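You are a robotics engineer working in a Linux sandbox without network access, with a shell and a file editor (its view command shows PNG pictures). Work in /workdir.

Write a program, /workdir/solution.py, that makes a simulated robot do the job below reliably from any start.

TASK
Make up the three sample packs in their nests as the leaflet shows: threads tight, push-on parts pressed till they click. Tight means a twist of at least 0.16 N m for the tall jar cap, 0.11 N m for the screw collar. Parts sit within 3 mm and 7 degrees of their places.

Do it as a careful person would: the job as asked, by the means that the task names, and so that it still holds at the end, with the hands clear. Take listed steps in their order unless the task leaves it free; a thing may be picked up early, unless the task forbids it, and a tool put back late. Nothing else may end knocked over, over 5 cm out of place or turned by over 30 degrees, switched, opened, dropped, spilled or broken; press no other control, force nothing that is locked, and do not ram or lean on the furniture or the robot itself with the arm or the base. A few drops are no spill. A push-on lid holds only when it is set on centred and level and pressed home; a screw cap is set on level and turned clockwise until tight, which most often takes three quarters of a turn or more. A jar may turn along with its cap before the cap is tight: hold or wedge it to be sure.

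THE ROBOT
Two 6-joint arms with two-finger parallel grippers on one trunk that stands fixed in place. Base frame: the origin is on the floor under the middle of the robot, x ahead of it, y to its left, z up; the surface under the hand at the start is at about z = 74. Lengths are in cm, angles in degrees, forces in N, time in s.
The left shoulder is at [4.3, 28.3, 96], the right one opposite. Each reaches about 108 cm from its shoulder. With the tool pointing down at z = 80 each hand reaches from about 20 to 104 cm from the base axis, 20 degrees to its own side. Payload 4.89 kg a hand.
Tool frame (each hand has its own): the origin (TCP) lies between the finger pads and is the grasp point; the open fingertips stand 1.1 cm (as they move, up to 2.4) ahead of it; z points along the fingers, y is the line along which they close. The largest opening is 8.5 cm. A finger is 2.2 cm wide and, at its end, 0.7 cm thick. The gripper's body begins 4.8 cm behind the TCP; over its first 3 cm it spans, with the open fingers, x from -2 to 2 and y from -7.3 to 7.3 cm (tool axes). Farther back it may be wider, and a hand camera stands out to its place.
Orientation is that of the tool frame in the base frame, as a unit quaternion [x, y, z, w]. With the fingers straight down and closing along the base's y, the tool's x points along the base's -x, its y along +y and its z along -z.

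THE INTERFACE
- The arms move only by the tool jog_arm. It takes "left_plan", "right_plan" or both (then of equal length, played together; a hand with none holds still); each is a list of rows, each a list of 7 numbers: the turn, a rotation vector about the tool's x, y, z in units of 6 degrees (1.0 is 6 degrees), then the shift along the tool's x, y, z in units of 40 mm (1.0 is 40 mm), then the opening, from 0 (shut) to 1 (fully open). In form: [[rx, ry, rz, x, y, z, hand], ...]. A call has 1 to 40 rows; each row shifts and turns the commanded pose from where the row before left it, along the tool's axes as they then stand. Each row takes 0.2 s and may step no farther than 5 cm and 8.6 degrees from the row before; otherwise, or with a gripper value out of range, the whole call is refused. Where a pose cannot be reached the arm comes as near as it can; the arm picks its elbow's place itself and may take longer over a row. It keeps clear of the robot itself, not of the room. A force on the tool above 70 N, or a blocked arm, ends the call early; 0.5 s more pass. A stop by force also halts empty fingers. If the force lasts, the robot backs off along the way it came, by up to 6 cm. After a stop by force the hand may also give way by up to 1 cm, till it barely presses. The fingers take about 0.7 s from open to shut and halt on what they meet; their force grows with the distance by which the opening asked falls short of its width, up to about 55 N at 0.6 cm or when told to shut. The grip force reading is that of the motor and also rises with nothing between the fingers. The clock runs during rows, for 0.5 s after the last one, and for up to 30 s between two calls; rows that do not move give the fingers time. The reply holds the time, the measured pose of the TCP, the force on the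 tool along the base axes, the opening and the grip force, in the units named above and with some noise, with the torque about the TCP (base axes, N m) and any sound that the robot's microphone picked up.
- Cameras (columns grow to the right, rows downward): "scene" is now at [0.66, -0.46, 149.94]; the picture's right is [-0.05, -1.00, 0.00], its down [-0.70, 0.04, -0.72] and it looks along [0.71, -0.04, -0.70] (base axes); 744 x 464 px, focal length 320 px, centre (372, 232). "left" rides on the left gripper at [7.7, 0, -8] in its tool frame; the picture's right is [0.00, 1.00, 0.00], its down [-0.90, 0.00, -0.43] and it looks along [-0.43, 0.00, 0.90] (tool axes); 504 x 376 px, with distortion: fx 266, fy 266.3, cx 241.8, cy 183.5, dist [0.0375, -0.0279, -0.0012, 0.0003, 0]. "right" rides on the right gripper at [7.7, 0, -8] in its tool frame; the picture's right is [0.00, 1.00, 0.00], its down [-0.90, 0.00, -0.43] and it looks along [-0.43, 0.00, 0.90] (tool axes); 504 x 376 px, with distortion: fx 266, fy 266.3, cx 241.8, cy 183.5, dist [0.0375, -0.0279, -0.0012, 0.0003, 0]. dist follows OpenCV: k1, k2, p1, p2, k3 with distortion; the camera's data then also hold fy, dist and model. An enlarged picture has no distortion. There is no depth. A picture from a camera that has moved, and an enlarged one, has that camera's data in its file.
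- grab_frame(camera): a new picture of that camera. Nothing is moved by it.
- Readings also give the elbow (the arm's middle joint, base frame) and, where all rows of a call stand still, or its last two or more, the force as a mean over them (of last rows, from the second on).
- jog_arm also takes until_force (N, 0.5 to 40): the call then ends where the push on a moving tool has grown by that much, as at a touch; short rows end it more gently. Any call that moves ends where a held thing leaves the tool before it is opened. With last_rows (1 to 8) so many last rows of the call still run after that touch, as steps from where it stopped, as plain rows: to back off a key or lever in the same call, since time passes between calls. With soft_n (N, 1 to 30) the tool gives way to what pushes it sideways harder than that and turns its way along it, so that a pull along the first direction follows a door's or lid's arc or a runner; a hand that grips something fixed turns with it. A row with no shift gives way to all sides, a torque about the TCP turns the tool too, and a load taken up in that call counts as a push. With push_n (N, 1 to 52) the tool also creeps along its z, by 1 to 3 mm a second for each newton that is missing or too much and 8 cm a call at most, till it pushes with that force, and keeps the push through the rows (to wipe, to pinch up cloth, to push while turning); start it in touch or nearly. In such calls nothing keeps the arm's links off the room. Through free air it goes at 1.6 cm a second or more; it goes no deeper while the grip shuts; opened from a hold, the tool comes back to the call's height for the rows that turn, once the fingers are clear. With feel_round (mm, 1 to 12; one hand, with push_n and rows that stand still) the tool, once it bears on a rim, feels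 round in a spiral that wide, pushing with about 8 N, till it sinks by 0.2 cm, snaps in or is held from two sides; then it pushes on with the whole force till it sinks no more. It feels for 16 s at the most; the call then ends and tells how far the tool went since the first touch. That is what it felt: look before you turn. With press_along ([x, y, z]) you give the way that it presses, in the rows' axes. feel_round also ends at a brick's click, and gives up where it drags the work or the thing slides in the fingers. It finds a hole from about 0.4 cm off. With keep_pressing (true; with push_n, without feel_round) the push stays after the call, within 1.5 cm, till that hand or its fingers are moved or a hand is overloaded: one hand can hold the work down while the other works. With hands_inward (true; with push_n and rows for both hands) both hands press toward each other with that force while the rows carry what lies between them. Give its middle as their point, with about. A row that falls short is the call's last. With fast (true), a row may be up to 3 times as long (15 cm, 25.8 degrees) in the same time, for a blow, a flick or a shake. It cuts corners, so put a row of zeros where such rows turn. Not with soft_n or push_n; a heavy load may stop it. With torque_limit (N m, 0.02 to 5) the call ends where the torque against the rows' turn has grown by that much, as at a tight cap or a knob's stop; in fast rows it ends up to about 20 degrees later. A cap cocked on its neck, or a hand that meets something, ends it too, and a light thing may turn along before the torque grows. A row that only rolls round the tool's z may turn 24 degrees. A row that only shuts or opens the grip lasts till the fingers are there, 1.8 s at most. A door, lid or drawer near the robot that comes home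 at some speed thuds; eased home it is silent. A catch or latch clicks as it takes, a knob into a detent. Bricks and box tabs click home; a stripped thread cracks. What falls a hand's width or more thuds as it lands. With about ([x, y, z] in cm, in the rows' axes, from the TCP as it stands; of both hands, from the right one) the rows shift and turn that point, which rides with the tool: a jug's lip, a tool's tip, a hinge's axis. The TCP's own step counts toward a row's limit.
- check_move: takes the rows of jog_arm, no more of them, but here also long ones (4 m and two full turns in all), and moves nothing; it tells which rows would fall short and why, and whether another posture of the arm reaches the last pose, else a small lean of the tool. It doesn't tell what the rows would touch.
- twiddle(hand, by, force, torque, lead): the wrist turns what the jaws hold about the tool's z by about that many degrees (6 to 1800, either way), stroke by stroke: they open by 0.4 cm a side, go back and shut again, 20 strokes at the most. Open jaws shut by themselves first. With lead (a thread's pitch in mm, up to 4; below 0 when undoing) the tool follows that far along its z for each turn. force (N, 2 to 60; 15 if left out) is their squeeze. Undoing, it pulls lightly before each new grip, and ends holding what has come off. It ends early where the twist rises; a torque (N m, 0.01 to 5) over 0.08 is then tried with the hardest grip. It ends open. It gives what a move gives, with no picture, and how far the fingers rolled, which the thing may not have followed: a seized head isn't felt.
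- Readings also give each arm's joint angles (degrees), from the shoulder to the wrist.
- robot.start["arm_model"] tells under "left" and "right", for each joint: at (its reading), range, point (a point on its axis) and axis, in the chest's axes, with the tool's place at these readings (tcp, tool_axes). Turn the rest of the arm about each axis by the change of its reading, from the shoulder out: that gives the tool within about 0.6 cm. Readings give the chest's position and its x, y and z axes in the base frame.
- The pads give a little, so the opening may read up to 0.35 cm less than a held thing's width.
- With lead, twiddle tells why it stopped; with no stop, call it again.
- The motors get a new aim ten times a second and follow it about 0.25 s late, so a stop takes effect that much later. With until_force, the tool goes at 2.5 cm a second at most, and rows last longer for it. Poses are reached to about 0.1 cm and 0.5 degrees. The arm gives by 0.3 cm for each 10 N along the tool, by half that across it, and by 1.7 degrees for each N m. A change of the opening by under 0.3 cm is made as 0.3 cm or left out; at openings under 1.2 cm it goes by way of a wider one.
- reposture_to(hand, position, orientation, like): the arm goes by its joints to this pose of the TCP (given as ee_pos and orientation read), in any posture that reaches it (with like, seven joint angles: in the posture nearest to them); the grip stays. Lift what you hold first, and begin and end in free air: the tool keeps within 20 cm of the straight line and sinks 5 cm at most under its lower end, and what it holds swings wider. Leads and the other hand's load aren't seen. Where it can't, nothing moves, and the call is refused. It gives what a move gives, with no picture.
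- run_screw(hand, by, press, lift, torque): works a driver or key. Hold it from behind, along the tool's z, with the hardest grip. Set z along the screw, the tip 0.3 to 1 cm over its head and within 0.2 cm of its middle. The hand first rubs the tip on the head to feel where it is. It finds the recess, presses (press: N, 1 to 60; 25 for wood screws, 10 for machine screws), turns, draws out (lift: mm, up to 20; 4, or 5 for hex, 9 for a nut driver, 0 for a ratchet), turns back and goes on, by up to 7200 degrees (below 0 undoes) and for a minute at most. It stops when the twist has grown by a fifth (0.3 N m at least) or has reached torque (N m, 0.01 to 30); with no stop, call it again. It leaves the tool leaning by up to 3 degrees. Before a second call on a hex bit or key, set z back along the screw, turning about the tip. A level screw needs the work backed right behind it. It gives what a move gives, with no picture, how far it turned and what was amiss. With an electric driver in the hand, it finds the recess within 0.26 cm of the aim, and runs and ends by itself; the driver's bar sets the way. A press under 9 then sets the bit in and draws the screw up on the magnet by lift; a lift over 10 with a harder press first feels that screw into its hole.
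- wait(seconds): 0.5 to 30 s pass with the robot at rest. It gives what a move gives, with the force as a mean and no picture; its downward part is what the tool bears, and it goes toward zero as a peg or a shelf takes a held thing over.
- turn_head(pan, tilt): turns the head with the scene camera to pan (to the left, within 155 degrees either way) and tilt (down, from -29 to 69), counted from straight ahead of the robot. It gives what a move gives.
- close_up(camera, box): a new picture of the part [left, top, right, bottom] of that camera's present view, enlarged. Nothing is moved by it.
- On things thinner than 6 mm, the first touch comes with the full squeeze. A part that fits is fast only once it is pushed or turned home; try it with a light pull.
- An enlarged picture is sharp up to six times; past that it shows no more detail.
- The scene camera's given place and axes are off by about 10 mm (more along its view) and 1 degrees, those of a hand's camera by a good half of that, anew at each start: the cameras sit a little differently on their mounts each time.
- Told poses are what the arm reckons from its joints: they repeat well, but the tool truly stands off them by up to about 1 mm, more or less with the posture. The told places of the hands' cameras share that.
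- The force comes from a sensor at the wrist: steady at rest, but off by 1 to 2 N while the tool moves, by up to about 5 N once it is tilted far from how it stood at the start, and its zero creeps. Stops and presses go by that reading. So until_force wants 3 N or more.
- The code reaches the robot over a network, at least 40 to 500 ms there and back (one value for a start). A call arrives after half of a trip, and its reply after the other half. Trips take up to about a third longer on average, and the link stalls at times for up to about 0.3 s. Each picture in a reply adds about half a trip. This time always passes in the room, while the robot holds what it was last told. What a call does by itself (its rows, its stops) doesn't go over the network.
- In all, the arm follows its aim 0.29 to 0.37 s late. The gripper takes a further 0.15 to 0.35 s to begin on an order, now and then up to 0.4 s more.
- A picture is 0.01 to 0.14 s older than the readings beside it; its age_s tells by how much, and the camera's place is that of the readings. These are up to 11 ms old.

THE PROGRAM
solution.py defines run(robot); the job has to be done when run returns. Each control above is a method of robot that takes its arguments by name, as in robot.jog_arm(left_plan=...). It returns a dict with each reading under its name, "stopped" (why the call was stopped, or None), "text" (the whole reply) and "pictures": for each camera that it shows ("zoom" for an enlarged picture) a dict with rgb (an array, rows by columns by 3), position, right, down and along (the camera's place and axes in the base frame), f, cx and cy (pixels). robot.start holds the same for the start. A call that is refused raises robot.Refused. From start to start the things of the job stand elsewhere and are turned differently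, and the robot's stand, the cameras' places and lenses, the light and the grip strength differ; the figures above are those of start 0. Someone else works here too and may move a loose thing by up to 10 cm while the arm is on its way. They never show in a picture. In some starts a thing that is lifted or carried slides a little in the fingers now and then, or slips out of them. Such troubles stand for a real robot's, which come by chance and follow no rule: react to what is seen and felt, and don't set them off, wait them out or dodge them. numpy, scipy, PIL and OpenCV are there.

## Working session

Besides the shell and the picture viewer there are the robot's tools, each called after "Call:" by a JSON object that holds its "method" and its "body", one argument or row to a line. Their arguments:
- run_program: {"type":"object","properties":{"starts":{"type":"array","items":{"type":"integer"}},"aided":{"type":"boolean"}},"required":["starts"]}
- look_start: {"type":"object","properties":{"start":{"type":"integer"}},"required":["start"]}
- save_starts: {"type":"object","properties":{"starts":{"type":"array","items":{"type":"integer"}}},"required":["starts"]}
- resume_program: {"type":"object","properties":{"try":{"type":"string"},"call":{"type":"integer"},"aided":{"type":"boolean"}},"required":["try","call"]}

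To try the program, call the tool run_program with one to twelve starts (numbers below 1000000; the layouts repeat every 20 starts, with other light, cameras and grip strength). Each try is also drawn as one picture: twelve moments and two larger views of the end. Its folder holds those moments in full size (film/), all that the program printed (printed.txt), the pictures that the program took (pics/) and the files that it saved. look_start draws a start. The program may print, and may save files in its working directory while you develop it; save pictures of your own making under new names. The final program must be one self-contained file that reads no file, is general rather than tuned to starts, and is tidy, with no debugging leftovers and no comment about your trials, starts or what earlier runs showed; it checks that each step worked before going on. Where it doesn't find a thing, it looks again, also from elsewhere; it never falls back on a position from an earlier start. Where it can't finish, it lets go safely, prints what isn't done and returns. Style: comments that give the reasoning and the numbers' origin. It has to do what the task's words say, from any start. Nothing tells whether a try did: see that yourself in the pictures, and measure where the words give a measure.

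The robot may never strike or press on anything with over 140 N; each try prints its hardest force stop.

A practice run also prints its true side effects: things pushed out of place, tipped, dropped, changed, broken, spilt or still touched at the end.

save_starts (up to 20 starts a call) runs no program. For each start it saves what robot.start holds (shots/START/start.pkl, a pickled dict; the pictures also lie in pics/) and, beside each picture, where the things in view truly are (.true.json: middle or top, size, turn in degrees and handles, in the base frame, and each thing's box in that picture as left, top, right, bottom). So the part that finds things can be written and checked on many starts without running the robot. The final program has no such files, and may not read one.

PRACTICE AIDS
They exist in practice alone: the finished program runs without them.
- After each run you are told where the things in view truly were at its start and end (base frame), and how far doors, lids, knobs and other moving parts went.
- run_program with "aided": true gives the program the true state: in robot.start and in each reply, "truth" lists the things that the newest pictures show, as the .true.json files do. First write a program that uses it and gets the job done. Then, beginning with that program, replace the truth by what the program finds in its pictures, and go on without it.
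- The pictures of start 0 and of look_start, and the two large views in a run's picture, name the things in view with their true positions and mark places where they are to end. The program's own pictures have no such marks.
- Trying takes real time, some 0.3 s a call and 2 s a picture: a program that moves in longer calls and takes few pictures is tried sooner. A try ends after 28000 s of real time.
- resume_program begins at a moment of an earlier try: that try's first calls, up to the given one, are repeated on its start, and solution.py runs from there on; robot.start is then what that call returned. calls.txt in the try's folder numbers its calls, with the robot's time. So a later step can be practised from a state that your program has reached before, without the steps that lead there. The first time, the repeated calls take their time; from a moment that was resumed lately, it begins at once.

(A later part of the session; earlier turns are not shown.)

```bash
cd /workdir; cat src/a_geom.py src/b_parts.py; ls dev; cat dev/mk.sh dev/load.py
```

```text
"""Makes up the three sample packs in their nests, in the order of the leaflet.

The head camera finds the fixture and the parts by colour and silhouette. The hand cameras are
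calibrated on the fixture, and then measure a part by laying a model of its edges on the picture:
before it is taken, in the fingers over its seat, and after it is let go. Push-on parts are pressed
until they click, threads are turned until the wrist feels them tight. Every part goes round the
same loop (look, do what is left, look again), which also deals with one that was moved or fell.
"""
from dataclasses import dataclass
from itertools import product

import cv2
import numpy as np
from scipy.optimize import least_squares
from scipy.spatial.transform import Rotation

cv2.setNumThreads(1)

# ---------------------------------------------------------------------------
# Poses: 4 x 4 matrices, centimetres and degrees
# ---------------------------------------------------------------------------


def pose(turn=np.eye(3), at=(0, 0, 0)):
    matrix = np.eye(4)
    matrix[:3, :3], matrix[:3, 3] = turn, at
    return matrix


def shift(x=0.0, y=0.0, z=0.0):
    return pose(at=(x, y, z))


def spin(x=0.0, y=0.0, z=0.0):
    return pose(Rotation.from_rotvec([x, y, z], degrees=True).as_matrix())


def nudge(six):
    """A small pose from three shifts and a rotation vector."""
    return shift(*six[:3]) @ spin(*six[3:])


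def inverse(frame):
    return pose(frame[:3, :3].T, -frame[:3, :3].T @ frame[:3, 3])


def apply(frame, points):
    return np.asarray(points, float) @ frame[:3, :3].T + frame[:3, 3]


def rotvec(frame):
    return Rotation.from_matrix(frame[..., :3, :3]).as_rotvec(degrees=True)


def tilt(frame):
    return np.degrees(np.arccos(np.clip(frame[2, 2], -1, 1)))


def yaw(frame):
    """The turn about the vertical that is left once the tilt is taken out."""
    return np.degrees(np.arctan2(frame[1, 0] - frame[0, 1], frame[0, 0] + frame[1, 1]))


def wrap(angle, period=360):
    return (angle + period / 2) % period - period / 2


def apart(one, other):
    return np.linalg.norm(one[:2, 3] - other[:2, 3])


# ---------------------------------------------------------------------------
# Shapes
# ---------------------------------------------------------------------------


class Solid:
    """A turned body, or with `corner` (a radius) a square one, about the z axis.

    The profile lists (radius, height) counter-clockwise; a third number chamfers that edge.
    """

    CELL = 0.02

    def __init__(self, profile, corner=None, place=np.eye(4)):
        points, creases = [], []
        for i, (r, z, *chamfer) in enumerate(profile):
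            here = np.array([r, z], float)
            back, on = (np.array(profile[(i + k) % len(profile)][:2]) - here for k in (-1, 1))
            back, on = back / np.linalg.norm(back), on / np.linalg.norm(on)
            if chamfer:
                points += [here + chamfer[0] * back, here + chamfer[0] * on]
                creases += [False, False]
            else:
                points.append(here)
                creases.append(r > 0 and back[0] * on[1] - back[1] * on[0] < -0.7)
        self.profile = np.array(points + points[:1])
        self.creases, self.place = np.array(creases), place
        radius, self.low = self.profile[:, 0].max(), self.profile[:, 1].min()
        self.flat = 0.0 if corner is None else radius - corner
        if corner is None:
            angles, feet = np.linspace(0, 360, 49), np.zeros((49, 2))
        else:
            side = [(0, u) for u in np.linspace(-1, 1, 8)[:-1]] + [(a, 1) for a in range(0, 90, 18)]
            ring = [(90 * k + a, apply(spin(z=90 * k), (1, u, 0))[:2]) for k in range(4) for a, u in side]
            angles, feet = (np.array(column) for column in zip(*ring, ring[0]))
        self.out = np.stack([np.cos(np.radians(angles)), np.sin(np.radians(angles))], 1)
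        r, z = self.profile.T[:, :, None, None]
        across = feet * np.minimum(r, self.flat) + self.out * np.maximum(r - self.flat, 0)
        self.mesh = np.concatenate([across, z + 0 * across[..., :1]], 2)
        run = np.diff(self.profile, axis=0)
        dr, dz = (run / np.linalg.norm(run, axis=1, keepdims=True)).T[:, :, None, None]
        self.normals = np.concatenate([dz * self.out, -dr + 0 * self.out[:, :1]], 2)
        self.rings = apply(place, self.mesh)
        cells = np.int32(np.round((self.profile - [0, self.low]) / self.CELL)) + [0, 2]
        section = cv2.fillPoly(np.zeros(cells.max(0)[::-1] + 3, np.uint8), [np.int32(cells)], 1)
        self.section = cv2.erode(section, np.ones((3, 3))) > 0

    def contains(self, points):
        points = apply(inverse(self.place), points)
        r = np.linalg.norm(np.maximum(abs(points[..., :2]) - self.flat, 0), axis=-1) + self.flat
        rows, columns = self.section.shape
        row = np.clip(((points[..., 2] - self.low) / self.CELL + 2.5).astype(int), 0, rows - 1)
        return self.section[row, np.minimum((r / self.CELL + 0.5).astype(int), columns - 1)]

    def edges(self, eye, faint):
        """Points and tangents of the lines that a camera at `eye` sees as edges.

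        The `faint` ones, at chamfers, tell a part's ends apart but are too soft to measure by.
        """
        facing = ((apply(inverse(self.place), eye) - self.mesh[:-1]) * self.normals).sum(2)
        front, before = facing > 0, np.roll(facing > 0, 1, 0)
        convex = np.cross(np.roll(self.normals[:, 0], 1, 0), self.normals[:, 0])[:, 1:2] < 0
        real = self.profile[:-1, :1] > 0
        rims = ((front != before) | front & (faint | self.creases[:, None])) & convex & real
        i, j = np.nonzero(rims[:, :-1])
        points, tangents = [self.mesh[i, j]], [np.c_[-self.out[j, 1], self.out[j, 0], 0 * j]]
        flanks = (front[:, :-1] != front[:, 1:]) & (self.normals[:, :1, 0] > 0.3) & real
        for i, j in zip(*np.nonzero(flanks)):
            share = facing[i, j] / (facing[i, j] - facing[i, j + 1])
            low, high = self.mesh[i:i + 2, j] * (1 - share) + self.mesh[i:i + 2, j + 1] * share
            length = np.linalg.norm(high - low)
            count = int(length / 0.2)
            points.append(low + (np.arange(count)[:, None] + 0.5) / max(count, 1) * (high - low))
            tangents.append(np.tile((high - low) / length, (count, 1)))
        return apply(self.place, np.vstack(points)), np.vstack(tangents) @ self.place[:3, :3].T


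class Shape:
    """A rigid thing made of solids; its origin is the middle of its foot."""

    def __init__(self, *solids):
        self.solids = solids
        self.points = np.vstack([solid.rings[:, ::2].reshape(-1, 3) for solid in solids])
        bands = [band for solid in solids for band in zip(solid.rings[:-1, ::2], solid.rings[1:, ::2])]
        self.skin = np.vstack([ring for a, b in bands
                               for ring in np.linspace(a, b, int(np.linalg.norm(b[0] - a[0]) / 0.15) + 1, False)])
        self.height = self.points[:, 2].max()
        self.middle = np.array([0, 0, self.height / 2])
        self.size = np.linalg.norm(self.points - self.middle, axis=1).max()
        grid = self.middle + self.size * (np.indices((41, 41, 41)).reshape(3, -1).T / 20 - 1)
        self.mass = grid[np.any([solid.contains(grid) for solid in solids], 0)].mean(0)

    def slices(self, frame):
        """Convex pieces whose union is the shape with its holes filled."""
        for solid in self.solids:
            rings = apply(frame, solid.rings)
            for i in np.nonzero(solid.normals[:, 0, 0] > 0.01)[0]:
                yield rings[i:i + 2].reshape(-1, 3)

    def edges(self, frame, eye, faint):
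        local = apply(inverse(frame), eye)
        points, tangents = map(np.vstack, zip(*(solid.edges(local, faint) for solid in self.solids)))
        points, tangents = apply(frame, points), tangents @ frame[:3, :3].T
        seen = ~self.hides(frame, points, eye)
        return points[seen], tangents[seen]

    def hides(self, frame, points, eye):
        """Which points lie behind the shape: their rays are followed in steps of 1 mm."""
        points, eye = apply(inverse(frame), points), apply(inverse(frame), eye)
        rays = (eye - points) / np.linalg.norm(eye - points, axis=1, keepdims=True)
        nearest = ((self.middle - points) * rays).sum(1)
        steps = np.maximum(nearest[:, None] + np.arange(-self.size, self.size, 0.1), 0.15)
        samples = points[:, None] + rays[:, None] * steps[..., None]
        return np.any([solid.contains(samples).any(1) for solid in self.solids], 0)


class Group:
    """Things that are measured as one, given by their poses on the bench."""

    def __init__(self, things, middle):
        self.things, self.middle = things, middle

    def edges(self, frame, eye, faint):
        found = []
        for thing in self.things:
            points, tangents = thing.shape.edges(frame @ thing.frame, eye, faint)
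            hidden = [other.shape.hides(frame @ other.frame, points, eye)
                      for other in self.things if other is not thing]
            seen = ~np.any([np.zeros(len(points), bool)] + hidden, 0)
            found.append((points[seen], tangents[seen]))
        return tuple(map(np.vstack, zip(*found)))


# The sizes below were measured on the parts with the hand cameras and the jaws.
JAR = Shape(
    Solid([(0, 0), (2.6, 0, 0.15), (2.6, 3.67, 0.13), (0, 3.67)], corner=0.87),
    Solid([(1.92, 3.0), (2.3, 3.0), (2.3, 4.7), (1.92, 4.7, 0.05)]))
POD = Shape(Solid([(0, 0), (1.9, 0, 0.2), (1.9, 4.2), (2.19, 4.2), (2.19, 4.4, 0.04),
                   (1.6, 4.4, 0.06), (1.6, 3.3), (0, 3.3)]))
DISC = Shape(Solid([(0, 0), (1.57, 0, 0.12), (1.57, 0.63), (2.15, 0.63), (2.15, 0.87),
                    (0.7, 0.87), (0.7, 2.0, 0.09), (0, 2.0)]))
CAP = Shape(Solid([(0, 2.8), (2.38, 2.8), (2.38, 0, 0.08), (2.74, 0, 0.05), (2.74, 3.12, 0.13), (0, 3.12)]))
BOTTLE = Shape(
    Solid([(0, 0), (1.9, 0, 0.17), (1.9, 6.4, 0.15), (0, 6.4)], corner=0.72),
    Solid([(0.8, 6.0), (1.17, 6.0), (1.17, 8.0, 0.09), (0.8, 8.0, 0.08)]))
PUMP_HEAD = [(0.65, 6.7), (0.65, 8.1, 0.08), (0.3, 8.1), (0.3, 9.0, 0.08), (0, 9.0)]
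DIP_PUMP = Shape(Solid([(0, 0), (0.25, 0, 0.08), (0.25, 3.6), (0.77, 4.5), (0.77, 6.5), (1.11, 6.5),
                        (1.11, 6.7, 0.04), *PUMP_HEAD]))
COLLAR = Shape(Solid([(0.7, 1.6), (1.27, 1.6), (1.27, 0, 0.06), (1.55, 0, 0.05), (1.55, 1.9, 0.1), (0.7, 1.9)]))
SPOUT = Shape(
    Solid([(0, 1.0), (0.35, 1.0), (0.35, 0, 0.08), (0.93, 0, 0.04), (0.93, 2.0, 0.13), (0, 2.0)]),
    Solid([(0, 0.6), (0.32, 0.6), (0.32, 2.61, 0.07), (0, 2.61)], 0.12, shift(z=1.55) @ spin(y=-90)))
BARREL = Shape(Solid([(0, 0), (1.7, 0, 0.1), (1.7, 7.8, 0.05), (1.4, 7.8, 0.05), (1.4, 0.4), (0, 0.4)]))
PISTON = Shape(Solid([(0, 0), (1.31, 0, 0.25), (1.31, 1.6, 0.12), (0, 1.6)]))
AIR_PUMP = Shape(Solid([(0, 0), (1.31, 0, 0.13), (1.31, 1.0), (1.69, 1.0), (1.69, 2.0), (1.37, 2.0),
                        (1.37, 2.9, 0.09), (0.34, 2.9), (0.34, 3.7, 0.09), (0, 3.7)]))
ACTUATOR = Shape(Solid([(0, 1.0), (0.35, 1.0), (0.35, 0, 0.08), (1.1, 0, 0.05), (1.1, 1.63, 0.15), (0, 1.63)]))
OVERCAP = Shape(Solid([(0, 2.9), (1.44, 2.9), (1.44, 0, 0.05), (1.73, 0), (1.73, 3.1, 0.12), (0, 3.1)]))
STAND = Shape(Solid([(0, 0), (2.7, 0), (2.7, 0.4, 0.05), (1.25, 0.4), (1.25, 6.0), (1.1, 6.0), (1.1, 7.2),
                     (0, 7.2)]))
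# The pump hangs in its stand with its foot 0.7 cm up; its head adds to the stand's outline.
HUNG = shift(z=0.7)
FULL_STAND = Shape(*STAND.solids, Solid([(0, 6.7), *PUMP_HEAD], place=HUNG))


class Fixture(Shape):
    """Three blocks on a plate, along y; x points away from the robot."""

    PITCH, TOP, FLOOR = 8.6, 3.0, 1.4

    def __init__(self):
        block = [(0, 0), (3.7, 0), (3.7, self.TOP, 0.1), (0, self.TOP)]
        plate = [(0, 0), (4.3, 0), (4.3, 0.8), (0, 0.8)]
        super().__init__(*[Solid(block, 1.05, shift(y=k * self.PITCH)) for k in (1, 0, -1)],
                         *[Solid(plate, 0.1, shift(y=y)) for y in (10.2, 3.4, -3.4, -10.2)])
        # White on white, only the feet of the chamfers round blocks and pockets show well.
        points, tangents = [], []
        for k, pocket in zip((1, 0, -1), ((2.64, 0.0), (1.93, 0.0), (1.735, None))):
            for (half, corner), z in (((3.7, 1.05), self.TOP - 0.1), (pocket, self.TOP - 0.15)):
                ring = Solid([(0, 0), (half, 0), (half, z), (0, z)], corner)
                off_corner = np.linalg.norm(ring.rings[2, :, :2], axis=1) < 1.38 * half
                points.append(ring.rings[2, off_corner] + [0, k * self.PITCH, 0])
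                tangents.append(np.cross([0, 0, 1], ring.normals[1, off_corner]))
        self.lines = np.vstack(points), np.vstack(tangents)

    def edges(self, frame, eye, faint):
        return apply(frame, self.lines[0]), self.lines[1] @ frame[:3, :3].T


class Board(Shape):
    """The leaflet: 42 cm wide, its top 26.5 cm up and 18.6 cm back. The origin is on its lower edge."""

    def __init__(self):
        self.rungs = np.array([[(18.6 * t, y, 26.5 * t) for y in (-21, 21)] for t in np.linspace(0, 1, 20)])
        self.height, self.middle, self.size = 26.5, self.rungs.mean((0, 1)), 26.5

    def slices(self, frame):
        for i in range(len(self.rungs) - 1):
            strip = self.rungs[i:i + 2].reshape(-1, 3)
            yield apply(frame, np.vstack([strip, strip * [1, 1, 0]]))


# Colours as log(red / green), log(blue / green) and log(brightness), each less the mat's, which
# takes out light and colour cast. Lit faces, shaded faces and glare have an entry each.
COLOURS = {
    "mat": [(0, 0, 0), (0.01, 0, -0.5)],
    "white": [(0.25, 0.105, 0.5), (0.21, 0.13, -0.2)],
    "paper": [(0.28, 0.05, 0.45), (0.26, 0.04, -0.1)],
    "pink": [(0.52, 0.11, 0.1), (0.75, 0.11, -0.8)],
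    "gold": [(0.38, -0.42, 0.2), (0.14, -0.5, -0.4), (0.32, -0.17, 0.9)],
    "brown": [(0.65, -0.25, -0.7), (0.8, -0.45, -0.2), (0.5, -0.12, -0.9)],
    "teal": [(-0.45, 0.02, 0)],
    "sky": [(-0.01, 0.22, -0.1)],
    "blue": [(-0.02, 0.42, 0)],
    "navy": [(-0.25, 0.7, -0.2), (0, 0.62, 0.2)],
    "black": [(0.1, 0.12, -1.25)],
}
PALE = ("white", "paper")
TABLE = 74.0
COCKED = 33  # degrees of tilt up to which a part is still taken from above; a spout rests on its nose at 36


@dataclass(eq=False)
class Thing:
    """Something on the bench, and what is known of it."""

    name: str
    shape: Shape
    colours: tuple            # what it mostly shows
    extras: tuple = ()        # what it shows in places: label, glare, shade
    period: int = 0           # degrees of turn after which its outline repeats; 0 if it is round
    frame: np.ndarray = None  # its pose, as last seen
    upset: bool = False       # it fell or was knocked, and may no longer be upright

    def lying(self, turn):
        """Turned this way, and lowered until it touches z = 0, with its middle over the origin."""
        drop = -apply(turn, self.shape.points - self.shape.middle)[:, 2].min()
        return shift(z=drop) @ turn @ shift(*-self.shape.middle)

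    def rests(self):
        """The poses in which it may stand or lie on the mat, over the bench's origin."""
        # It comes to rest at the tilts where its mass is lowest. A spout can also tip
        # onto its nose, and on its side it rolls by 14 degrees until the nose touches.
        turns = [(np.eye(4), self.period)]
        for side in (14, 166, 90) if self.period == 360 else (0,):
            tilted = [spin(x=angle) @ spin(z=side) for angle in range(0, 183, 2) if self.upset]
            drops = [apply(self.lying(turn), self.shape.mass)[2] for turn in tilted]
            turns += [(turn, 360 if tilt(turn) < 179 else self.period)
                      for turn, before, drop, after in zip(tilted[1:], drops, drops[1:], drops[2:])
                      if before >= drop < after]
        # The dip tube is so slender that it misses its own silhouette when turned by 7 degrees.
        step = 5 if self.shape is DIP_PUMP else 15
        return [shift(z=TABLE) @ spin(z=angle) @ self.lying(turn)
                for turn, period in turns for angle in range(0, period or 1, step)]


@dataclass
class Grip:
    """The tool's pose in a part's frame, the width that it holds, and how it leaves the part at the next place."""

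    tool: np.ndarray
    width: float
    cost: float
    lie: np.ndarray


@dataclass(eq=False)
class Part(Thing):
    """A part of a pack. Its label or spout is on its -x side, so that it fits with the fixture's yaw."""

    nest: int = 0             # 1, 0 or -1: the fixture's left, middle or right pocket
    seat: float = 0.0         # height of its foot over the pocket's floor, once fitted
    entry: float = 0.0        # how far above that its foot passes the rim that takes it
    width: float = 0.0        # across the place where it is held
    bite: float = 0.0         # height of the fingertips over its foot
    short: float = 0.0        # how far above its seat it is when the hand meets resistance
    clicks: bool = False
    twist: float = 0.0        # N m that make its thread tight
    label: tuple = ()         # lower edge, upper edge and half width of its label
    front_known: bool = False
    floor: float = TABLE      # height of what it rests on
    home: bool = False        # the hand felt it click or go tight
    fitted: bool = False

    def grip(self, turn, back=0.0):
        """The tool's pose in the part's frame for the grip from above, its fingertips `back` cm higher."""
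        return spin(z=turn) @ shift(z=self.bite + back) @ DOWN @ shift(z=-tip(self.width))

    def seating_grips(self):
        """The grips that can take the part straight to its seat."""
        if tilt(self.frame) > COCKED:
            # The dip pump cannot stand on its tube, and it needs no push: any grip on its head will seat it.
            return self.leaning_grips(lambda hand: np.eye(4), rim=self.entry) if self.shape is DIP_PUMP else []
        # A spout is held across its nose; a container may be held higher up.
        turns = {0: range(0, 360, 15), 90: range(0, 360, 90), 360: (0, 15, 165, 180, 195, 345)}[self.period]
        return [Grip(self.grip(turn, back), self.width, 2 * back, np.eye(4))
                for turn in turns for back in ((0, 0.8) if self.label else (0,))]

    def righting_grips(self):
        """The grips that stand the part on the mat, or bring it a step nearer to standing."""
        def on_its_side(hand):
            turns = [spin(*angle * hand[:3, 1]) for angle in (80, -80)]
            return self.lying(max(turns, key=lambda turn: tilt(turn @ hand)))

        if self.shape is SPOUT and abs(self.frame[2, 1]) > 0.7:
            # On its side it is taken by its ends and let go on its nose, from where it tips towards its foot.
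            return self.leaning_grips(lambda hand: self.lying(spin(y=-80)))
        if tilt(self.frame) > 100:
            return self.leaning_grips(on_its_side)
        return [] if self.shape is DIP_PUMP else self.leaning_grips(lambda hand: np.eye(4))

    def shifting_grips(self):
        """The grips that lay it elsewhere as it lies now, with its top towards the robot."""
        heading = np.degrees(np.arctan2(self.frame[1, 2], self.frame[0, 2]))
        return self.leaning_grips(lambda hand: self.lying(spin(z=180 - heading) @ pose(self.frame[:3, :3])))

    def leaning_grips(self, lie_for, rim=0.0):
        """Grips from all sides. `lie_for` tells how each leaves the part; its lowest `rim` cm have to stay free."""
        grips, turns = [], range(0, 360, 90 if self.period == 90 else 15)
        across = [spin(z=turn) @ spin(y=lean) for turn in turns for lean in range(5, 360, 10)]
        by_the_ends = [spin(z=turn) @ spin(x=side) for turn in range(0, 360, 10) for side in (90, -90)]
        for hand in across + by_the_ends:
            frames = [shift(z=TABLE - self.floor) @ self.frame, shift(z=TABLE - rim) @ lie_for(hand)]
            # The pads have to stand upright, and a hand that leans by more than 55 degrees meets the bench.
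            if all(abs((frame @ hand)[2, 1]) < 0.2 and tilt(frame @ hand) > 123 for frame in frames):
                found = self.firmest_grip(shift(*self.shape.middle) @ hand, frames)
                grips += [Grip(*found, lie_for(hand))] if found else []
        return grips

    def firmest_grip(self, hand, frames):
        """Slides a hand along its x and z to the best grip that is clear of the mat with the part at these poses.

        Returns the tool's pose, the width between the pads and a cost; None if there is no such grip.
        """
        x, y, z = apply(inverse(hand), self.shape.skin).T
        tips = np.mgrid[x.min() - 0.6:x.max() + 0.7:0.2, :1, z.min() + 0.3:z.min() + 4:0.2].reshape(3, -1).T
        corners = mirrored([(1.1, self.width / 2 + 1, 0)])
        for frame in frames:
            tips = tips[apply(frame @ hand, tips[:, None] + corners)[..., 2].min(1) > TABLE + 0.2]
        # The pads are 2.2 cm wide and 4 cm long. They stop on the widest place within 0.15 cm of them.
        beside, up = abs(x - tips[:, :1]), tips[:, 2:] - z
        half = (abs(y) * (beside < 1.25) * (up > -0.15)).max(1, keepdims=True)
        bearing = (beside < 1.05) * np.clip(up, 0, 0.8)
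        firm = np.minimum(*[(bearing * (side * y > half - 0.03)).sum(1) for side in (1, -1)])
        # Seven points of the skin make a line of 1 cm, on which a part does not swing.
        costs = 3 * np.maximum(1 - firm / 5.6, 0) + np.linalg.norm(apply(hand, tips) - self.shape.mass, axis=1) / 5
        costs[(firm < 0.5) | (half[:, 0] < 0.6) | (half[:, 0] > OPEN / 2 - 0.3)] = np.inf
        if not np.isfinite(costs).any():
            return None
        best = costs.argmin()
        width = 2 * half[best, 0]
        return hand @ shift(*tips[best]) @ shift(z=-tip(width)), width, costs[best]


def leaflet_parts():
    """The parts in the order of the leaflet's steps 2 to 6."""
    return [
        Part("square jar", JAR, ("pink",), ("brown", "black"), 90,
             nest=1, seat=0.0, entry=1.6, width=5.2, bite=2.2, label=(1.9, 3.1, 1.3)),
        Part("square bottle", BOTTLE, ("brown",), PALE + ("black", "pink", "gold"), 90,
             nest=0, seat=0.0, entry=1.6, width=3.8, bite=4.5, label=(3.1, 5.3, 1.1)),
        Part("airless barrel", BARREL, ("sky",), PALE + ("blue",),
             nest=-1, seat=0.0, entry=1.6, width=3.4, bite=5.5, label=(4.4, 6.2, 1.55)),

        # The pod and the piston are let go as the fingertips meet the rim, and slide down alone.
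        Part("refill pod", POD, ("teal",), PALE,
             nest=1, seat=0.6, entry=4.1, width=4.38, bite=3.4, short=0.7),
        Part("dip tube pump", DIP_PUMP, PALE,
             nest=0, seat=1.5, entry=6.5, width=1.3, bite=6.95),
        Part("follower piston", PISTON, ("navy",), ("blue",),
             nest=-1, seat=0.4, entry=7.4, width=2.64, bite=0.7, short=6.7),

        Part("sealing disc", DISC, PALE,
             nest=1, seat=4.35, entry=0.65, width=1.38, bite=1.08),
        Part("screw collar", COLLAR, ("gold",), PALE + ("brown", "black"),
             nest=0, seat=6.66, entry=3.85, width=3.1, bite=0.55, short=0.6, twist=0.11),
        Part("airless pump", AIR_PUMP, PALE, ("sky", "black"),
             nest=-1, seat=6.8, entry=1.0, width=3.4, bite=1.2, short=0.14, clicks=True),

        Part("tall jar cap", CAP, ("gold",), PALE + ("brown",),
             nest=1, seat=3.7, entry=2.65, width=5.5, bite=0.8, short=0.5, twist=0.16),
        Part("spout head", SPOUT, ("black",), (), 360,
             nest=0, seat=9.6, entry=0.9, width=1.9, bite=0.45, short=0.7, clicks=True),
        Part("airless actuator", ACTUATOR, PALE,
             nest=-1, seat=9.7, entry=0.8, width=2.2, bite=0.35, short=0.65, clicks=True),

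        Part("blue overcap", OVERCAP, ("blue",), ("sky", "navy"),
             nest=-1, seat=8.8, entry=2.5, width=3.46, bite=0.8, short=0.13, clicks=True),
    ]
c1.py
c2.py
c3.py
calls.py
case.py
drop.py
ed.py
exp1.py
fallen.py
faults.py
lib0.py
load.py
mk.sh
mont.py
moved.py
pics.py
plans.py
refine.py
replay.py
resume.py
resume.txt
screwlog.py
screws.py
shapefit.py
show.py
slides.py
studies.py
turned.py
vis.py
wrap.py
#!/bin/bash
# dev build: src + wrapper; "final": src only
cd /workdir
if [ "$1" = final ]; then cat src/[a-z]_*.py > solution.py; else cat src/[a-z]_*.py dev/wrap.py $1 > solution.py; fi
python3 -c "import ast;ast.parse(open('solution.py').read())" && wc -l solution.py
import glob,pickle,time,sys
SRC=''.join(open(f).read() for f in sorted(glob.glob('/workdir/src/[a-z]_*.py')))
open('/tmp/sol.py','w').write(SRC)
exec(compile(SRC,'/tmp/sol.py','exec'))
np.set_printoptions(precision=3,suppress=True,linewidth=170)
PAL=np.uint8([(0,70,0),(255,255,255),(220,200,140),(255,120,160),(255,200,0),(130,60,0),(0,220,200),(140,190,255),(40,90,255),(0,0,160),(0,0,0)])
def draw(v,P=None,im=None,col=(255,0,0)):
    if im is None:
        im=np.uint8(v.rgb).copy(); im[v.blind>0]=im[v.blind>0]//2+np.uint8([0,0,90])
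    if P is not None:
        for u in v.project(P):
            if abs(u).max()<5000: cv2.circle(im,tuple(np.int32(np.round(u*16))),10,col,-1,cv2.LINE_AA,4)
    return im
def sheet(ims,cols,path='/tmp/a.png',sc=1,flip=True):
    H=max(i.shape[0] for i in ims); W=max(i.shape[1] for i in ims); rows=(len(ims)+cols-1)//cols
    M=np.zeros((rows*H,cols*W,3),np.uint8)
    for k,i in enumerate(ims): M[k//cols*H:k//cols*H+i.shape[0],k%cols*W:k%cols*W+i.shape[1]]=i[::-1,::-1] if flip else i
    cv2.imwrite(path,cv2.resize(M,None,fx=sc,fy=sc,interpolation=cv2.INTER_AREA)[...,::-1])
def recs(pat):
    return [r for f in sorted(glob.glob(f'/workdir/runs/{pat}/views.pkl')) for r in pickle.load(open(f,'rb'))]
def view_of(r):
    p=dict(r['pic']); p['rgb']=cv2.imread("/workdir/"+r['file'])[...,::-1].copy()
    v=View(p,r['tool']@r['mount']); v.raw=p['rgb']
    v.blind|=v.outline([apply(r['tool'],q) for q in hand_pieces(r['gap'])],0.2)
    return v
def bench_of(r):
    b=Bench()
    for t in [b.fixture,b.leaflet,b.stand,*b.parts]:
        t.frame=r['frames'][t.name]
        if t.name in r['fitted']: t.fitted=True
    return b
def part_of(b,name): return next(p for p in b.parts if p.name==name)
def true_frame(r,part):
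    t=r['truth'][part.name]
    R=spin(z=t['yaw']+90)
    return shift(*t['centre'])@R@shift(0.85*(part.shape is SPOUT),0,-part.shape.height/2)
def crop(v,im,P,m=15,size=420):
    u=v.project(P); lo=np.maximum(u.min(0)-m,0).astype(int); hi=(u.max(0)+m).astype(int)
    c=im[lo[1]:hi[1],lo[0]:hi[0]]; s=size/max(c.shape[:2]); return cv2.resize(c,None,fx=s,fy=s,interpolation=cv2.INTER_CUBIC)
_mats={}
def view_of(r):
    p=dict(r['pic']); p['rgb']=cv2.imread("/workdir/"+r['file'])[...,::-1].copy()
    key=r['run'],r['side']
    if key not in _mats:
        q=[x for x in pickle.load(open('/workdir/'+r['run']+'/views.pkl','rb')) if x['side']==r['side']][0]
        pq=dict(q['pic']); pq['rgb']=cv2.imread("/workdir/"+q['file'])[...,::-1].copy()
        _mats[key]=View(pq,np.eye(4)).mat
    v=View(p,r['tool']@r['mount'],_mats[key]); v.raw=p['rgb']
    v.blind|=v.outline([apply(r['tool'],q) for q in hand_pieces(r['gap'])],0.2)
    return v
def _no(): raise Trouble('no grip')
```

```bash
cd /workdir; cat src/d_arm.py src/e_bench.py
```

```text
# ---------------------------------------------------------------------------
# Arms and hands
# ---------------------------------------------------------------------------

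DOWN = spin(y=180)  # fingers down, closing along y, the hand's camera on the robot's side
OPEN = 8.5


class Trouble(Exception):
    """A step did not work as it should; it can be tried again after a new look."""


def tip(gap):
    """How far the fingertips stand ahead of the TCP: they swing on links 5.75 cm long."""
    return np.sqrt(5.75 ** 2 - (3.7 - (8.53 - gap) / 2) ** 2) - 3.3


def finger_line(gap):
    """One finger from the pad's tip round its back to the palm, as (half thickness, y, z)."""
    y, z = gap / 2, tip(gap)
    return np.array([(1.1, y, z), (1.1, y + 0.7, z), (1.1, y + 1.35, z - 0.6), (1.15, y + 1.35, z - 4.0),
                     (1.4, y + 3.1, z - 4.6), (1.8, 6.2 + 0.1 * gap, -6.4 - 0.3 * gap), (2.0, 0.0, -8.2)])


def mirrored(points, sides=(1, -1)):
    return np.vstack([np.asarray(points) * [x, y, 1] for x in (1, -1) for y in sides])


def hand_pieces(gap):
    """The convex pieces of the hand that its own camera sees."""
    line, heel = finger_line(gap), (1.2, gap / 2, tip(gap) - 4.2)
    return [mirrored([*piece, heel], [side]) for piece in (line[:4], line[3:]) for side in (1, -1)] + [
        mirrored([(1.5, 2.0, -4.8), (2.0, 4.2, -8.2)])]


def hand_points(gap):
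    """Points on the hand's outside, close enough that no part fits between them."""
    line = finger_line(gap)
    fingers = np.vstack([np.linspace(a, b, count) for a, b, count in zip(line, line[1:], (2, 2, 5, 3, 7))])
    body = [apply(spin(z=a), (3.8, 0, z)) for a in range(0, 360, 30) for z in (-10, -14, -18)]
    # The camera is a 2.4 cm cube on a bracket and may sit 1 cm off; a plug block stands opposite.
    camera = [(x, y, z) for x, z in ((5, -10), (6, -8.5), (7.5, -7.3), (9, -7.3), (10.3, -10), (-3.5, -8.2),
                                     (-5.5, -8.2), (-5.5, -12)) for y in (-1.5, 0, 1.5)]
    return np.vstack([mirrored(fingers), mirrored(fingers * [0, 1, 1])[:2 * len(fingers)],
                      mirrored([(1.5, 0, -4.8), (1.5, 2, -4.8)]), body, camera])


def camera_frame(picture):
    axes = np.column_stack([picture["right"], picture["down"], picture["along"]])
    return pose(Rotation.from_matrix(axes).as_matrix(), picture["position"])


def enlarge(robot, camera, lens, frame, points):
    """An enlarged picture that takes in these points, as far as the camera's field allows."""
    local = apply(inverse(frame), points)
    pixels = lens["f"] * local[:, :2] / np.maximum(local[:, 2:], 1) + [lens["cx"], lens["cy"]]
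    full = np.array(lens["rgb"].shape[1::-1])
    # Past six times an enlargement shows no more.
    size = full * np.clip((np.ptp(pixels, axis=0) / full).max(), 1 / 6, 1)
    corner = np.clip((pixels.min(0) + pixels.max(0) - size) / 2, 0, full - size)
    box = [int(round(value)) for value in (*corner, *corner + size)]
    return robot.close_up(camera=camera, box=box)["pictures"]["zoom"]


class Arm:
    """One arm with its hand and camera. `readings` is shared by both and holds the latest reply."""

    TURNING = [0, 1, 3, 4, 5, 6]  # the third of the seven told joints is a dummy

    def __init__(self, robot, readings, side):
        self.robot, self.readings, self.side = robot, readings, side
        self.sign = 1 if side == "left" else -1
        model = robot.start["arm_model"][side]
        chest = pose(np.transpose(robot.start["chest axes"]), robot.start["chest position"])
        self.home, self.home_frame = np.array(model["at"])[self.TURNING], self.frame
        self.hinges = apply(chest, model["point"])[self.TURNING]
        self.axes = np.array(model["axis"])[self.TURNING] @ chest[:3, :3].T
        # Near their ends joints leave no room to correct; a straight elbow also moves in jerks.
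        self.limits = np.array(model["range"])[self.TURNING] + [8, -8]
        # Drawn in before its own shoulder, it is out of the other arm's way and of the head's view.
        self.parking = shift(36, 40 * self.sign, TABLE + 36) @ DOWN
        self.lens = robot.start["pictures"][side]
        self.mount = inverse(self.frame) @ camera_frame(self.lens)
        self.mat = None  # its colour in this hand's camera
        self.opening = OPEN
        self.clicked = False
        self.load = None  # the part in the hand
        self.hold = None  # its pose in the tool's frame
        self.width = 0.0  # the gap that the fingers shut to on it

    def read(self, name):
        return np.array(self.readings[f"{self.side}_{name}"])

    @property
    def frame(self):
        return pose(Rotation.from_quat(self.read("orientation")).as_matrix(), self.read("ee_pos"))

    @property
    def joints(self):
        return self.read("joint angles")[self.TURNING]

    def forward(self, joints):
        """Tool poses, joint positions and joint axes for rows of joint angles."""
        moved, hinges, axes = np.tile(np.eye(4), (len(joints), 1, 1)), [], []
        for hinge, axis, angles in zip(self.hinges, self.axes, (joints - self.home).T):
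            hinges.append(moved[:, :3, :3] @ hinge + moved[:, :3, 3])
            axes.append(moved[:, :3, :3] @ axis)
            turn = np.tile(np.eye(4), (len(joints), 1, 1))
            turn[:, :3, :3] = Rotation.from_rotvec(np.outer(angles, axis), degrees=True).as_matrix()
            moved = moved @ shift(*hinge) @ turn @ shift(*-hinge)
        return moved @ self.home_frame, np.stack(hinges, 1), np.stack(axes, 1)

    def solve(self, frames):
        """Joint angles for tool poses, in the posture that the arm began in, and which are in reach."""
        frames = np.asarray(frames)
        joints = np.tile(self.home, (len(frames), 1))
        # The last joint starts out where it would stand for a tool that points straight down.
        joints[:, 5] += self.axes[5, 2] * np.array([yaw(f @ inverse(self.home_frame)) for f in frames])
        for _ in range(16):
            reached, hinges, axes = self.forward(joints)
            miss = frames[:, :3, 3] - reached[:, :3, 3]
            # A turn of one radian weighs like 25 cm, the length of the hand.
            miss = np.c_[miss, 25 * np.radians(rotvec(frames @ np.linalg.inv(reached)))]
            slopes = np.concatenate([np.cross(axes, reached[:, None, :3, 3] - hinges), 25 * axes], 2)
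            step = np.linalg.solve(slopes @ slopes.transpose(0, 2, 1) + np.eye(6), slopes @ miss[..., None])
            step = np.degrees(step[..., 0])
            joints += step / np.maximum(abs(step).max(1, keepdims=True) / 25, 1)
            joints[:, 2] = np.maximum(joints[:, 2], 5)
        joints[:, 5] = wrap(joints[:, 5])
        within = ((joints > self.limits[:, 0]) & (joints < self.limits[:, 1])).all(1)
        return joints, within & (np.linalg.norm(miss, axis=1) < 0.05)

    def outside(self, frames, joints, points):
        """These points of the hand, and the undersides of the wrist's housings, at each pose."""
        hand = points @ frames[:, :3, :3].transpose(0, 2, 1) + frames[:, None, :3, 3]
        housing = np.array([(0, 0, -6.5)] + [apply(spin(z=a), (7, 0, -3)) for a in range(0, 360, 60)])
        wrist = self.forward(joints)[1][:, 3:, None] + housing
        return np.concatenate([hand, wrist.reshape(len(frames), -1, 3)], 1)

    def jog(self, rows, **options):
        plan = [[*map(float, row), float(self.opening / OPEN)] for row in rows]
        self.readings.update(self.robot.jog_arm(**{f"{self.side}_plan": plan}, **options))
        self.clicked |= any(sound in self.readings["text"] for sound in ("snap", "click"))
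        if self.load and self.read("finger_gap") < self.width - 0.4:
            raise Trouble(f"the {self.load.name} has slipped")
        return self.readings["stopped"]

    def rest(self, rows, **options):
        return self.jog([[0] * 6] * rows, **options)

    def jaws(self, opening):
        self.opening = min(opening, OPEN)
        self.rest(1)

    def follow(self, frames, step=4.8, **options):
        """Straight lines through the poses; a pose given twice makes a row of rest.

        Returns why the arm was stopped, or None.
        """
        while frames:
            track = [self.frame]
            for goal in frames:
                here = track[-1]
                turn, way = rotvec(inverse(here) @ goal), goal[:3, 3] - here[:3, 3]
                count = int(max(np.linalg.norm(way) / step, np.linalg.norm(turn) / 8.4)) + 1
                track += [shift(*way * k / count) @ here @ spin(*turn * k / count) for k in range(1, count + 1)]
            moves = [inverse(a) @ b for a, b in zip(track, track[1:41])]
            stopped = self.jog([[*rotvec(move) / 6, *move[:3, 3] / 4] for move in moves], **options)
            # An empty hand that comes off a pressed part can read as a loss; it then goes on from there.
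            if stopped and (self.load or "left the tool" not in stopped):
                return stopped
            frames = track[np.argmin([self.miss(frame) for frame in track[:41]]) + 2 if stopped else 41:]
        return None

    def miss(self, goal):
        """How far the fingers are from a pose; a degree counts as the 0.1 cm it makes over their length."""
        error = inverse(goal) @ self.frame
        return max(np.linalg.norm(error[:3, 3]), 0.1 * np.linalg.norm(rotvec(error)))

    def move(self, frames, step=4.8):
        """Goes through the poses and comes to rest at the last."""
        stopped = self.follow([*frames, frames[-1], frames[-1]], step)
        if not stopped and self.miss(frames[-1]) > 0.3:
            # After a push the rows start from an aim that lies deeper than the hand.
            stopped = self.follow([frames[-1]] * 3, step)
        if self.miss(frames[-1]) > 0.6:
            if stopped:
                self.follow([shift(z=3) @ self.frame], step=1.0)
            raise Trouble(f"the {self.side} arm did not get where it should")

    def trim(self, goal):
        """A move ends within some 0.1 cm; a second small one halves that."""
        for _ in range(3):
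            if self.miss(goal) > 0.06:
                self.follow([goal, goal], step=1.0)

    def look(self, points, margin):
        """A view of these points and `margin` cm round them."""
        camera = self.frame @ self.mount
        around = margin * np.array([camera[:3, 0], -camera[:3, 0], camera[:3, 1], -camera[:3, 1]])
        points = (np.reshape(points, (-1, 1, 3)) + around).reshape(-1, 3)
        view = View(enlarge(self.robot, self.side, self.lens, camera, points), camera, self.mat)
        self.mat = view.mat
        pieces = hand_pieces(float(self.read("finger_gap")))
        view.blind |= view.outline([apply(self.frame, piece) for piece in pieces], 0.2)
        return view


# ---------------------------------------------------------------------------
# The bench: where things are, and where the hands may go
# ---------------------------------------------------------------------------


class Bench:
    # Maps cover x from 0 to 140 and y from -90 to 90, with x down the rows.
    CELL, CORNER, CELLS = 0.25, np.array([0.0, -90.0]), (560, 720)

    def __init__(self):
        self.parts = leaflet_parts()
        self.fixture = Thing("fixture", Fixture(), PALE, ("sky", "black"))
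        self.leaflet = Thing("leaflet", Board(), ("paper",), ("white",))
        self.stand = Thing("dip tube stand", FULL_STAND, PALE, ("sky",))
        self.dip_pump = next(part for part in self.parts if part.shape is DIP_PUMP)
        self.held = None
        self.mat = np.zeros(self.CELLS, np.uint8)
        self.ground = np.zeros(self.CELLS, np.float32)

    def cells(self, points):
        return (points[..., 1::-1] - self.CORNER[::-1]) / self.CELL

    def at(self, chart, points):
        column, row = np.moveaxis(np.int32(self.cells(points) + 0.5), -1, 0)
        return chart[np.clip(row, 0, self.CELLS[0] - 1), np.clip(column, 0, self.CELLS[1] - 1)]

    def seat(self, part):
        """The part's pose once it is fitted."""
        return self.fixture.frame @ shift(y=part.nest * Fixture.PITCH, z=Fixture.FLOOR + part.seat)

    def pack(self, part):
        return [other for other in self.parts if other.fitted and other.nest == part.nest and other is not part]

    def hung(self, thing):
        return thing is self.dip_pump and self.stand.shape is FULL_STAND

    def placed(self):
        """Everything whose place on the bench is known."""
        things = [self.fixture, self.leaflet, self.stand, *self.parts]
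        return [thing for thing in things if thing.frame is not None and thing is not self.held]

    def over_fixture(self, spot):
        return (abs(apply(inverse(self.fixture.frame), spot)[:2]) < (4.6, 14.5)).all()

    def on_fixture(self, thing):
        """Whether a part was let go at its place, or has been seen there."""
        return bool(thing in self.parts and thing.frame is not None and self.off_seat(thing)[0] < 1.5
                    and tilt(thing.frame) < COCKED and thing.frame[2, 3] > TABLE + 0.7)

    def off_seat(self, part):
        """How far the part's middle is beside and above its place, its tilt, and its turn if that matters."""
        error = inverse(self.seat(part)) @ part.frame
        x, y, z = apply(error, part.shape.middle) - part.shape.middle
        return np.hypot(x, y), z, tilt(error), abs(yaw(error)) if part.label or part.period else 0

    def caught(self, part):
        """Whether a part is down on its seat, where it only has to be turned or pressed."""
        beside, above, slant, _ = self.off_seat(part)
        stays = part.clicks or part.twist or part.shape is BARREL
        return bool(stays) and beside < 0.4 and abs(above) < part.short + 0.35 and slant < 8

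    def sits(self, part):
        """The task allows 3 mm and 7 degrees; the limits here leave room for the camera's error.

        A part that is down at its height is centred by its seat, so the sideways limit is only coarse.
        """
        beside, above, slant, turn = self.off_seat(part)
        fast = part.home or not (part.clicks or part.twist)
        return fast and beside < 0.45 and abs(above) < 0.27 and slant < 4.5 and turn < 4

    def read_layout(self, view):
        """Finds the fixture, the leaflet and the free mat in a view of the whole bench."""
        for thing in (self.fixture, self.leaflet):
            found = view.candidates(thing, [shift(z=TABLE) @ spin(z=a) for a in range(-40, 41, 2)])
            frame, score = max(found, key=lambda entry: entry[1], default=(None, 0))
            thing.frame = frame if score > 0.45 else None
        if self.fixture.frame is None:
            raise Trouble("the fixture is not in sight")
        rows, columns = np.indices(self.CELLS)
        pixels = view.project(np.dstack([rows * self.CELL, columns * self.CELL + self.CORNER[1], 0 * rows + TABLE]))
        mat = np.uint8(view.pick(view.showing(("mat",)), pixels))
        count, patches, stats, _ = cv2.connectedComponentsWithStats(mat)
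        paint(self.mat, np.argwhere(patches == 1 + stats[1:, cv2.CC_STAT_AREA].argmax())[:, ::-1], 1)
        # What hides the mat's rear part over more than a part's width is a bin (7.5 cm high),
        # unless it is the leaflet.
        other = self.mat & ~mat & (rows * self.CELL > self.fixture.frame[0, 3])
        for thing in (self.fixture, self.leaflet):
            if thing.frame is not None:
                other &= ~view.pick(view.outline(thing.shape.slices(thing.frame), 2.0), pixels)
        bins = cv2.morphologyEx(np.uint8(other), cv2.MORPH_OPEN, np.ones((20, 36), np.uint8))
        self.ground = np.float32(grow(bins, 1 / self.CELL)) * (TABLE + 8)
        # A partition rises 40 cm behind the mat's middle, and the room's wall 74 cm to its left. An
        # error in the camera's height moves the mat's edges by up to 4 cm, but its middle by only 1.5 cm.
        x, y = (np.nonzero(self.mat.any(axis))[0][[0, -1]].mean() for axis in (1, 0))
        self.ground[int(x + (40 - 1.5) / self.CELL):] = self.ground[:, int(y + (74 - 1.5) / self.CELL):] = 200

    def loose(self):
        return [thing for thing in (self.stand, *self.parts)
                if not (thing is self.held or self.hung(thing) or self.on_fixture(thing))]

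    def mask(self, view, wanted):
        """Blinds a view to the packs, and to fixture and leaflet where pale: pale parts look the same."""
        for thing in self.placed():
            if thing not in self.loose() and not self.hung(thing) and thing is not wanted:
                pale = view.showing(PALE) if thing in (self.fixture, self.leaflet) else 1
                view.blind |= view.outline(thing.shape.slices(thing.frame), 0.6) & pale
        return view

    def observe(self, views, wanted=None):
        """Updates the places of the loose things on the mat; returns those that were seen."""
        found = []
        for view in views:
            self.mask(view, wanted)
            for thing in self.loose():
                for frame, score in view.candidates(thing, thing.rests()):
                    found.append((score + self.likelihood(thing, frame, view, thing is wanted), thing, frame, view))
        seen = []
        for score, thing, frame, view in sorted(found, key=lambda entry: -entry[0]):
            # A label or the pod's cream looks like a small white part; the better match has it.
            beyond = view.eye + 1.5 * (apply(frame, [thing.shape.middle]) - view.eye)
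            taken = any(other.shape.hides(other.frame, beyond, view.eye)[0] for other in seen)
            if score > 0.42 and thing not in seen and not taken:
                thing.frame = frame
                seen.append(thing)
        if self.hung(self.dip_pump) and self.stand in seen:
            self.dip_pump.frame = self.stand.frame @ HUNG
            seen.append(self.dip_pump)
        return seen

    def neighbours(self, part):
        return [thing for thing in self.placed() if thing not in (part, self.leaflet)
                and apart(thing.frame, part.frame) < thing.shape.size + 10]

    @staticmethod
    def triangulate(views, part, frame):
        """Shifts a pose to where the rays through the part's best silhouettes meet."""
        middle = apply(frame, part.shape.middle)
        rays = [apply(view.match(part, frame, 2.5)[0], part.shape.middle) - view.eye for view in views]
        across = [np.eye(3) - np.outer(ray, ray) / (ray @ ray) for ray in rays]
        pull = sum(plane @ (view.eye - middle) for plane, view in zip(across, views))
        return shift(*np.linalg.solve(sum(across) + 0.003 * np.eye(3), pull)) @ frame

    def observe_fallen(self, views, part):
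        """Fits the likeliest ways that a part may lie to close views, and keeps the best; False if none fits."""
        middle, behind, tried, fits = apply(part.frame, part.shape.middle), self.neighbours(part), [], []
        if self.over_fixture(middle):
            # On a rim or a block it may have come to rest at any tilt.
            turns = [np.eye(3), *Rotation.random(500 if part.period else 150, random_state=0).as_matrix()]
            frames = [self.triangulate(views, part, pose(turn, middle) @ shift(*-part.shape.middle)) for turn in turns]
        else:
            frames = [views[0].match(part, shift(*middle[:2]) @ rest, 2)[0] for rest in part.rests()]
        for frame in sorted(frames, key=lambda frame: -sum(view.match(part, frame, 0.3)[1] for view in views)):
            axes = [0, 2] if part.period == 360 else [2]
            if len(tried) == 10 or any((frame * other)[:3, axes].sum(0).min() > 0.95 for other in tried):
                continue
            tried.append(frame)
            for doubt in (1, 0.3):
                spread = doubt * np.array([0.3, 0.3, 0.3, 7, 7, 7])
                frame = measure(views, part.shape, frame, spread, behind=behind, tries=2000)[0]
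            # Each edge that shows counts for a pose, each that is missing against it: an open end has more.
            edges = [view.edges_of(part.shape, frame, behind, faint=True) for view in views]
            fits.append((sum((view.support(*e) - 0.45).sum() for view, e in zip(views, edges) if len(e[0])), frame))
        evidence, frame = max(fits, key=lambda entry: entry[0])
        if evidence < 10 * len(views) or views[0].match(part, frame, 0)[1] < 0.5:
            return False
        part.frame = frame
        if tilt(frame) < 8 and abs(frame[2, 3] - TABLE) < 0.3:
            x, y, _ = apply(frame, part.shape.middle)
            part.frame, part.upset = shift(x, y, TABLE) @ spin(z=yaw(frame)), False
        return True

    def likelihood(self, thing, frame, view, wanted):
        """What to add to a match's score for where it puts the thing."""
        spot = apply(frame, thing.shape.middle)
        if not self.at(self.mat, spot) or self.at(self.ground, spot):
            return -1
        if self.leaflet.frame is not None:
            # The leaflet's own drawings show the same parts.
            board = view.outline(self.leaflet.shape.slices(self.leaflet.frame), 0)
            if view.pick(board, view.project([*spot[:2], TABLE])):
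                return -1
        if thing.frame is None:
            return 0
        way = np.linalg.norm((spot - apply(thing.frame, thing.shape.middle))[:2])
        if way < 2.5 and not thing.upset:
            return 0.1
        # Someone may have moved it by 10 cm; what fell may have rolled anywhere.
        return -1 if way > 13 and not thing.upset else 0 if wanted else -0.3

    def heights(self, without=()):
        """The height of whatever stands on each cell of the bench."""
        chart = np.zeros(self.CELLS, np.float32)
        pieces = [piece for thing in self.placed() if thing not in without
                  for piece in thing.shape.slices(thing.frame)]
        for piece in sorted(pieces, key=lambda piece: piece[:, 2].max()):
            paint(chart, self.cells(piece), float(piece[:, 2].max()))
        return np.maximum(chart, self.ground)

    def climb(self, chart, points, room):
        """How far each set of points has to rise to pass 1.2 cm over all that lies within `room` cm."""
        below = np.maximum(self.at(grow(chart, room / self.CELL), points), TABLE)
        return np.maximum((below + 1.2 - points[..., 2]).max(1), 0)

    def crowding(self, arm, frames, gaps, without=(), lift=0.0):
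        """A cost for each pose of the hand, endless where it is out of reach or touches something.

        With `lift`, the hand also has to reach that far above the pose, and as far as the way there needs.
        Returns the costs and the joint angles.
        """
        frames = np.array(frames)
        joints, reached = arm.solve(frames)
        hands = np.array([hand_points(gap) for gap in np.atleast_1d(gaps)])
        points, chart = arm.outside(frames, joints, hands), self.heights(without)
        # The other hand is parked opposite; with their cameras two hands take up 25 cm.
        reached &= np.linalg.norm(frames[:, :2, 3] - arm.parking[:2, 3] * [1, -1], axis=1) > 25
        if lift:
            lifts = np.maximum(self.climb(self.heights(), points, 3.0), lift) + 0.5
            reached &= arm.solve([shift(z=z) @ frame for z, frame in zip(lifts, frames)])[1]
        costs = np.where(reached & (points[..., 2].min(1) > TABLE + 0.15), 0, np.inf)
        for room, cost in ((1.5, 1), (0.9, 3), (0.4, np.inf)):
            near = self.at(grow(chart, room / self.CELL), points) + room / 2 > points[..., 2]
            costs[near.any(1)] += cost
        return costs, joints

    def route(self, arm, goal, points):
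        """Poses from where the hand is to `goal`: up, across and down, no higher than it has to be.

        If the straight way leads over the leaflet, one that bows towards the robot is taken.
        """
        start, end = arm.frame, arm.solve([goal])[0][0]
        chart, routes = self.heights(), []
        for bow in (0, 8, 16, 24):
            # Steps of 1.5 cm or 2.7 degrees; every third pose makes one row.
            count = 3 * int(max((apart(start, goal) + 2 * bow) / 4.5, abs(end - arm.joints)[3:].max() / 8.1) + 1)
            share = np.linspace(0, 1, count + 1)[:, None]
            frames = arm.forward(arm.joints + share * (end - arm.joints))[0]
            frames[:, :3, 3] = start[:3, 3] + share * (goal - start)[:3, 3] - 4 * share * (1 - share) * [bow, 0, 0]
            frames[0], frames[-1] = start, goal
            z = frames[:, 2, 3] + self.climb(chart, arm.outside(frames, arm.solve(frames)[0], points), 2.0)
            z = (z - 1.0 * abs(np.arange(count + 1)[:, None] - np.arange(count + 1))).max(1)
            frames[:, 2, 3] = np.minimum(np.maximum.accumulate(z), np.maximum.accumulate(z[::-1])[::-1])
            if arm.solve(frames[1:])[1].all():
                hump = max(z.max() - max(start[2, 3], goal[2, 3], TABLE + 18), 0)
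                routes.append((3 * hump + bow, frames))
                if hump < 1:
                    break
        if not routes:
            raise Trouble(f"no clear way for the {arm.side} arm")
        frames = min(routes, key=lambda entry: entry[0])[1]
        # The arm lags its aim; a row of rest keeps it from cutting the corners.
        return [frames[0]] * 2 + list(frames[::3]) + [frames[-1], goal]

    def room(self, part):
        """For each cell, how far it is to the mat's edge or to anything but this part."""
        free = np.uint8(self.heights([part]) == 0) & self.mat
        return cv2.distanceTransform(free, cv2.DIST_L2, 3) * self.CELL

    def free_spots(self, part, arms, count):
        """Places on the mat along a part's way that these arms reach with ease and where a hand has room."""
        spots = np.array([(x, y, TABLE) for x in range(36, 90, 3) for y in range(-60, 61, 3)], float)
        costs = 8 * np.maximum(10 - self.at(self.room(part), spots), 0)
        for end in (part.frame, self.seat(part)):
            costs += np.linalg.norm((spots - end[:3, 3])[:, :2], axis=1) / 2
        for arm in arms:
            costs += 4 * np.maximum(abs(np.linalg.norm((spots - arm.hinges[0])[:, :2], axis=1) - 62) - 12, 0)
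        chosen = []
        for _ in range(count):
            chosen.append(spots[costs.argmin()])
            costs[np.linalg.norm(spots - chosen[-1], axis=1) < 8] = np.inf
        return chosen
```

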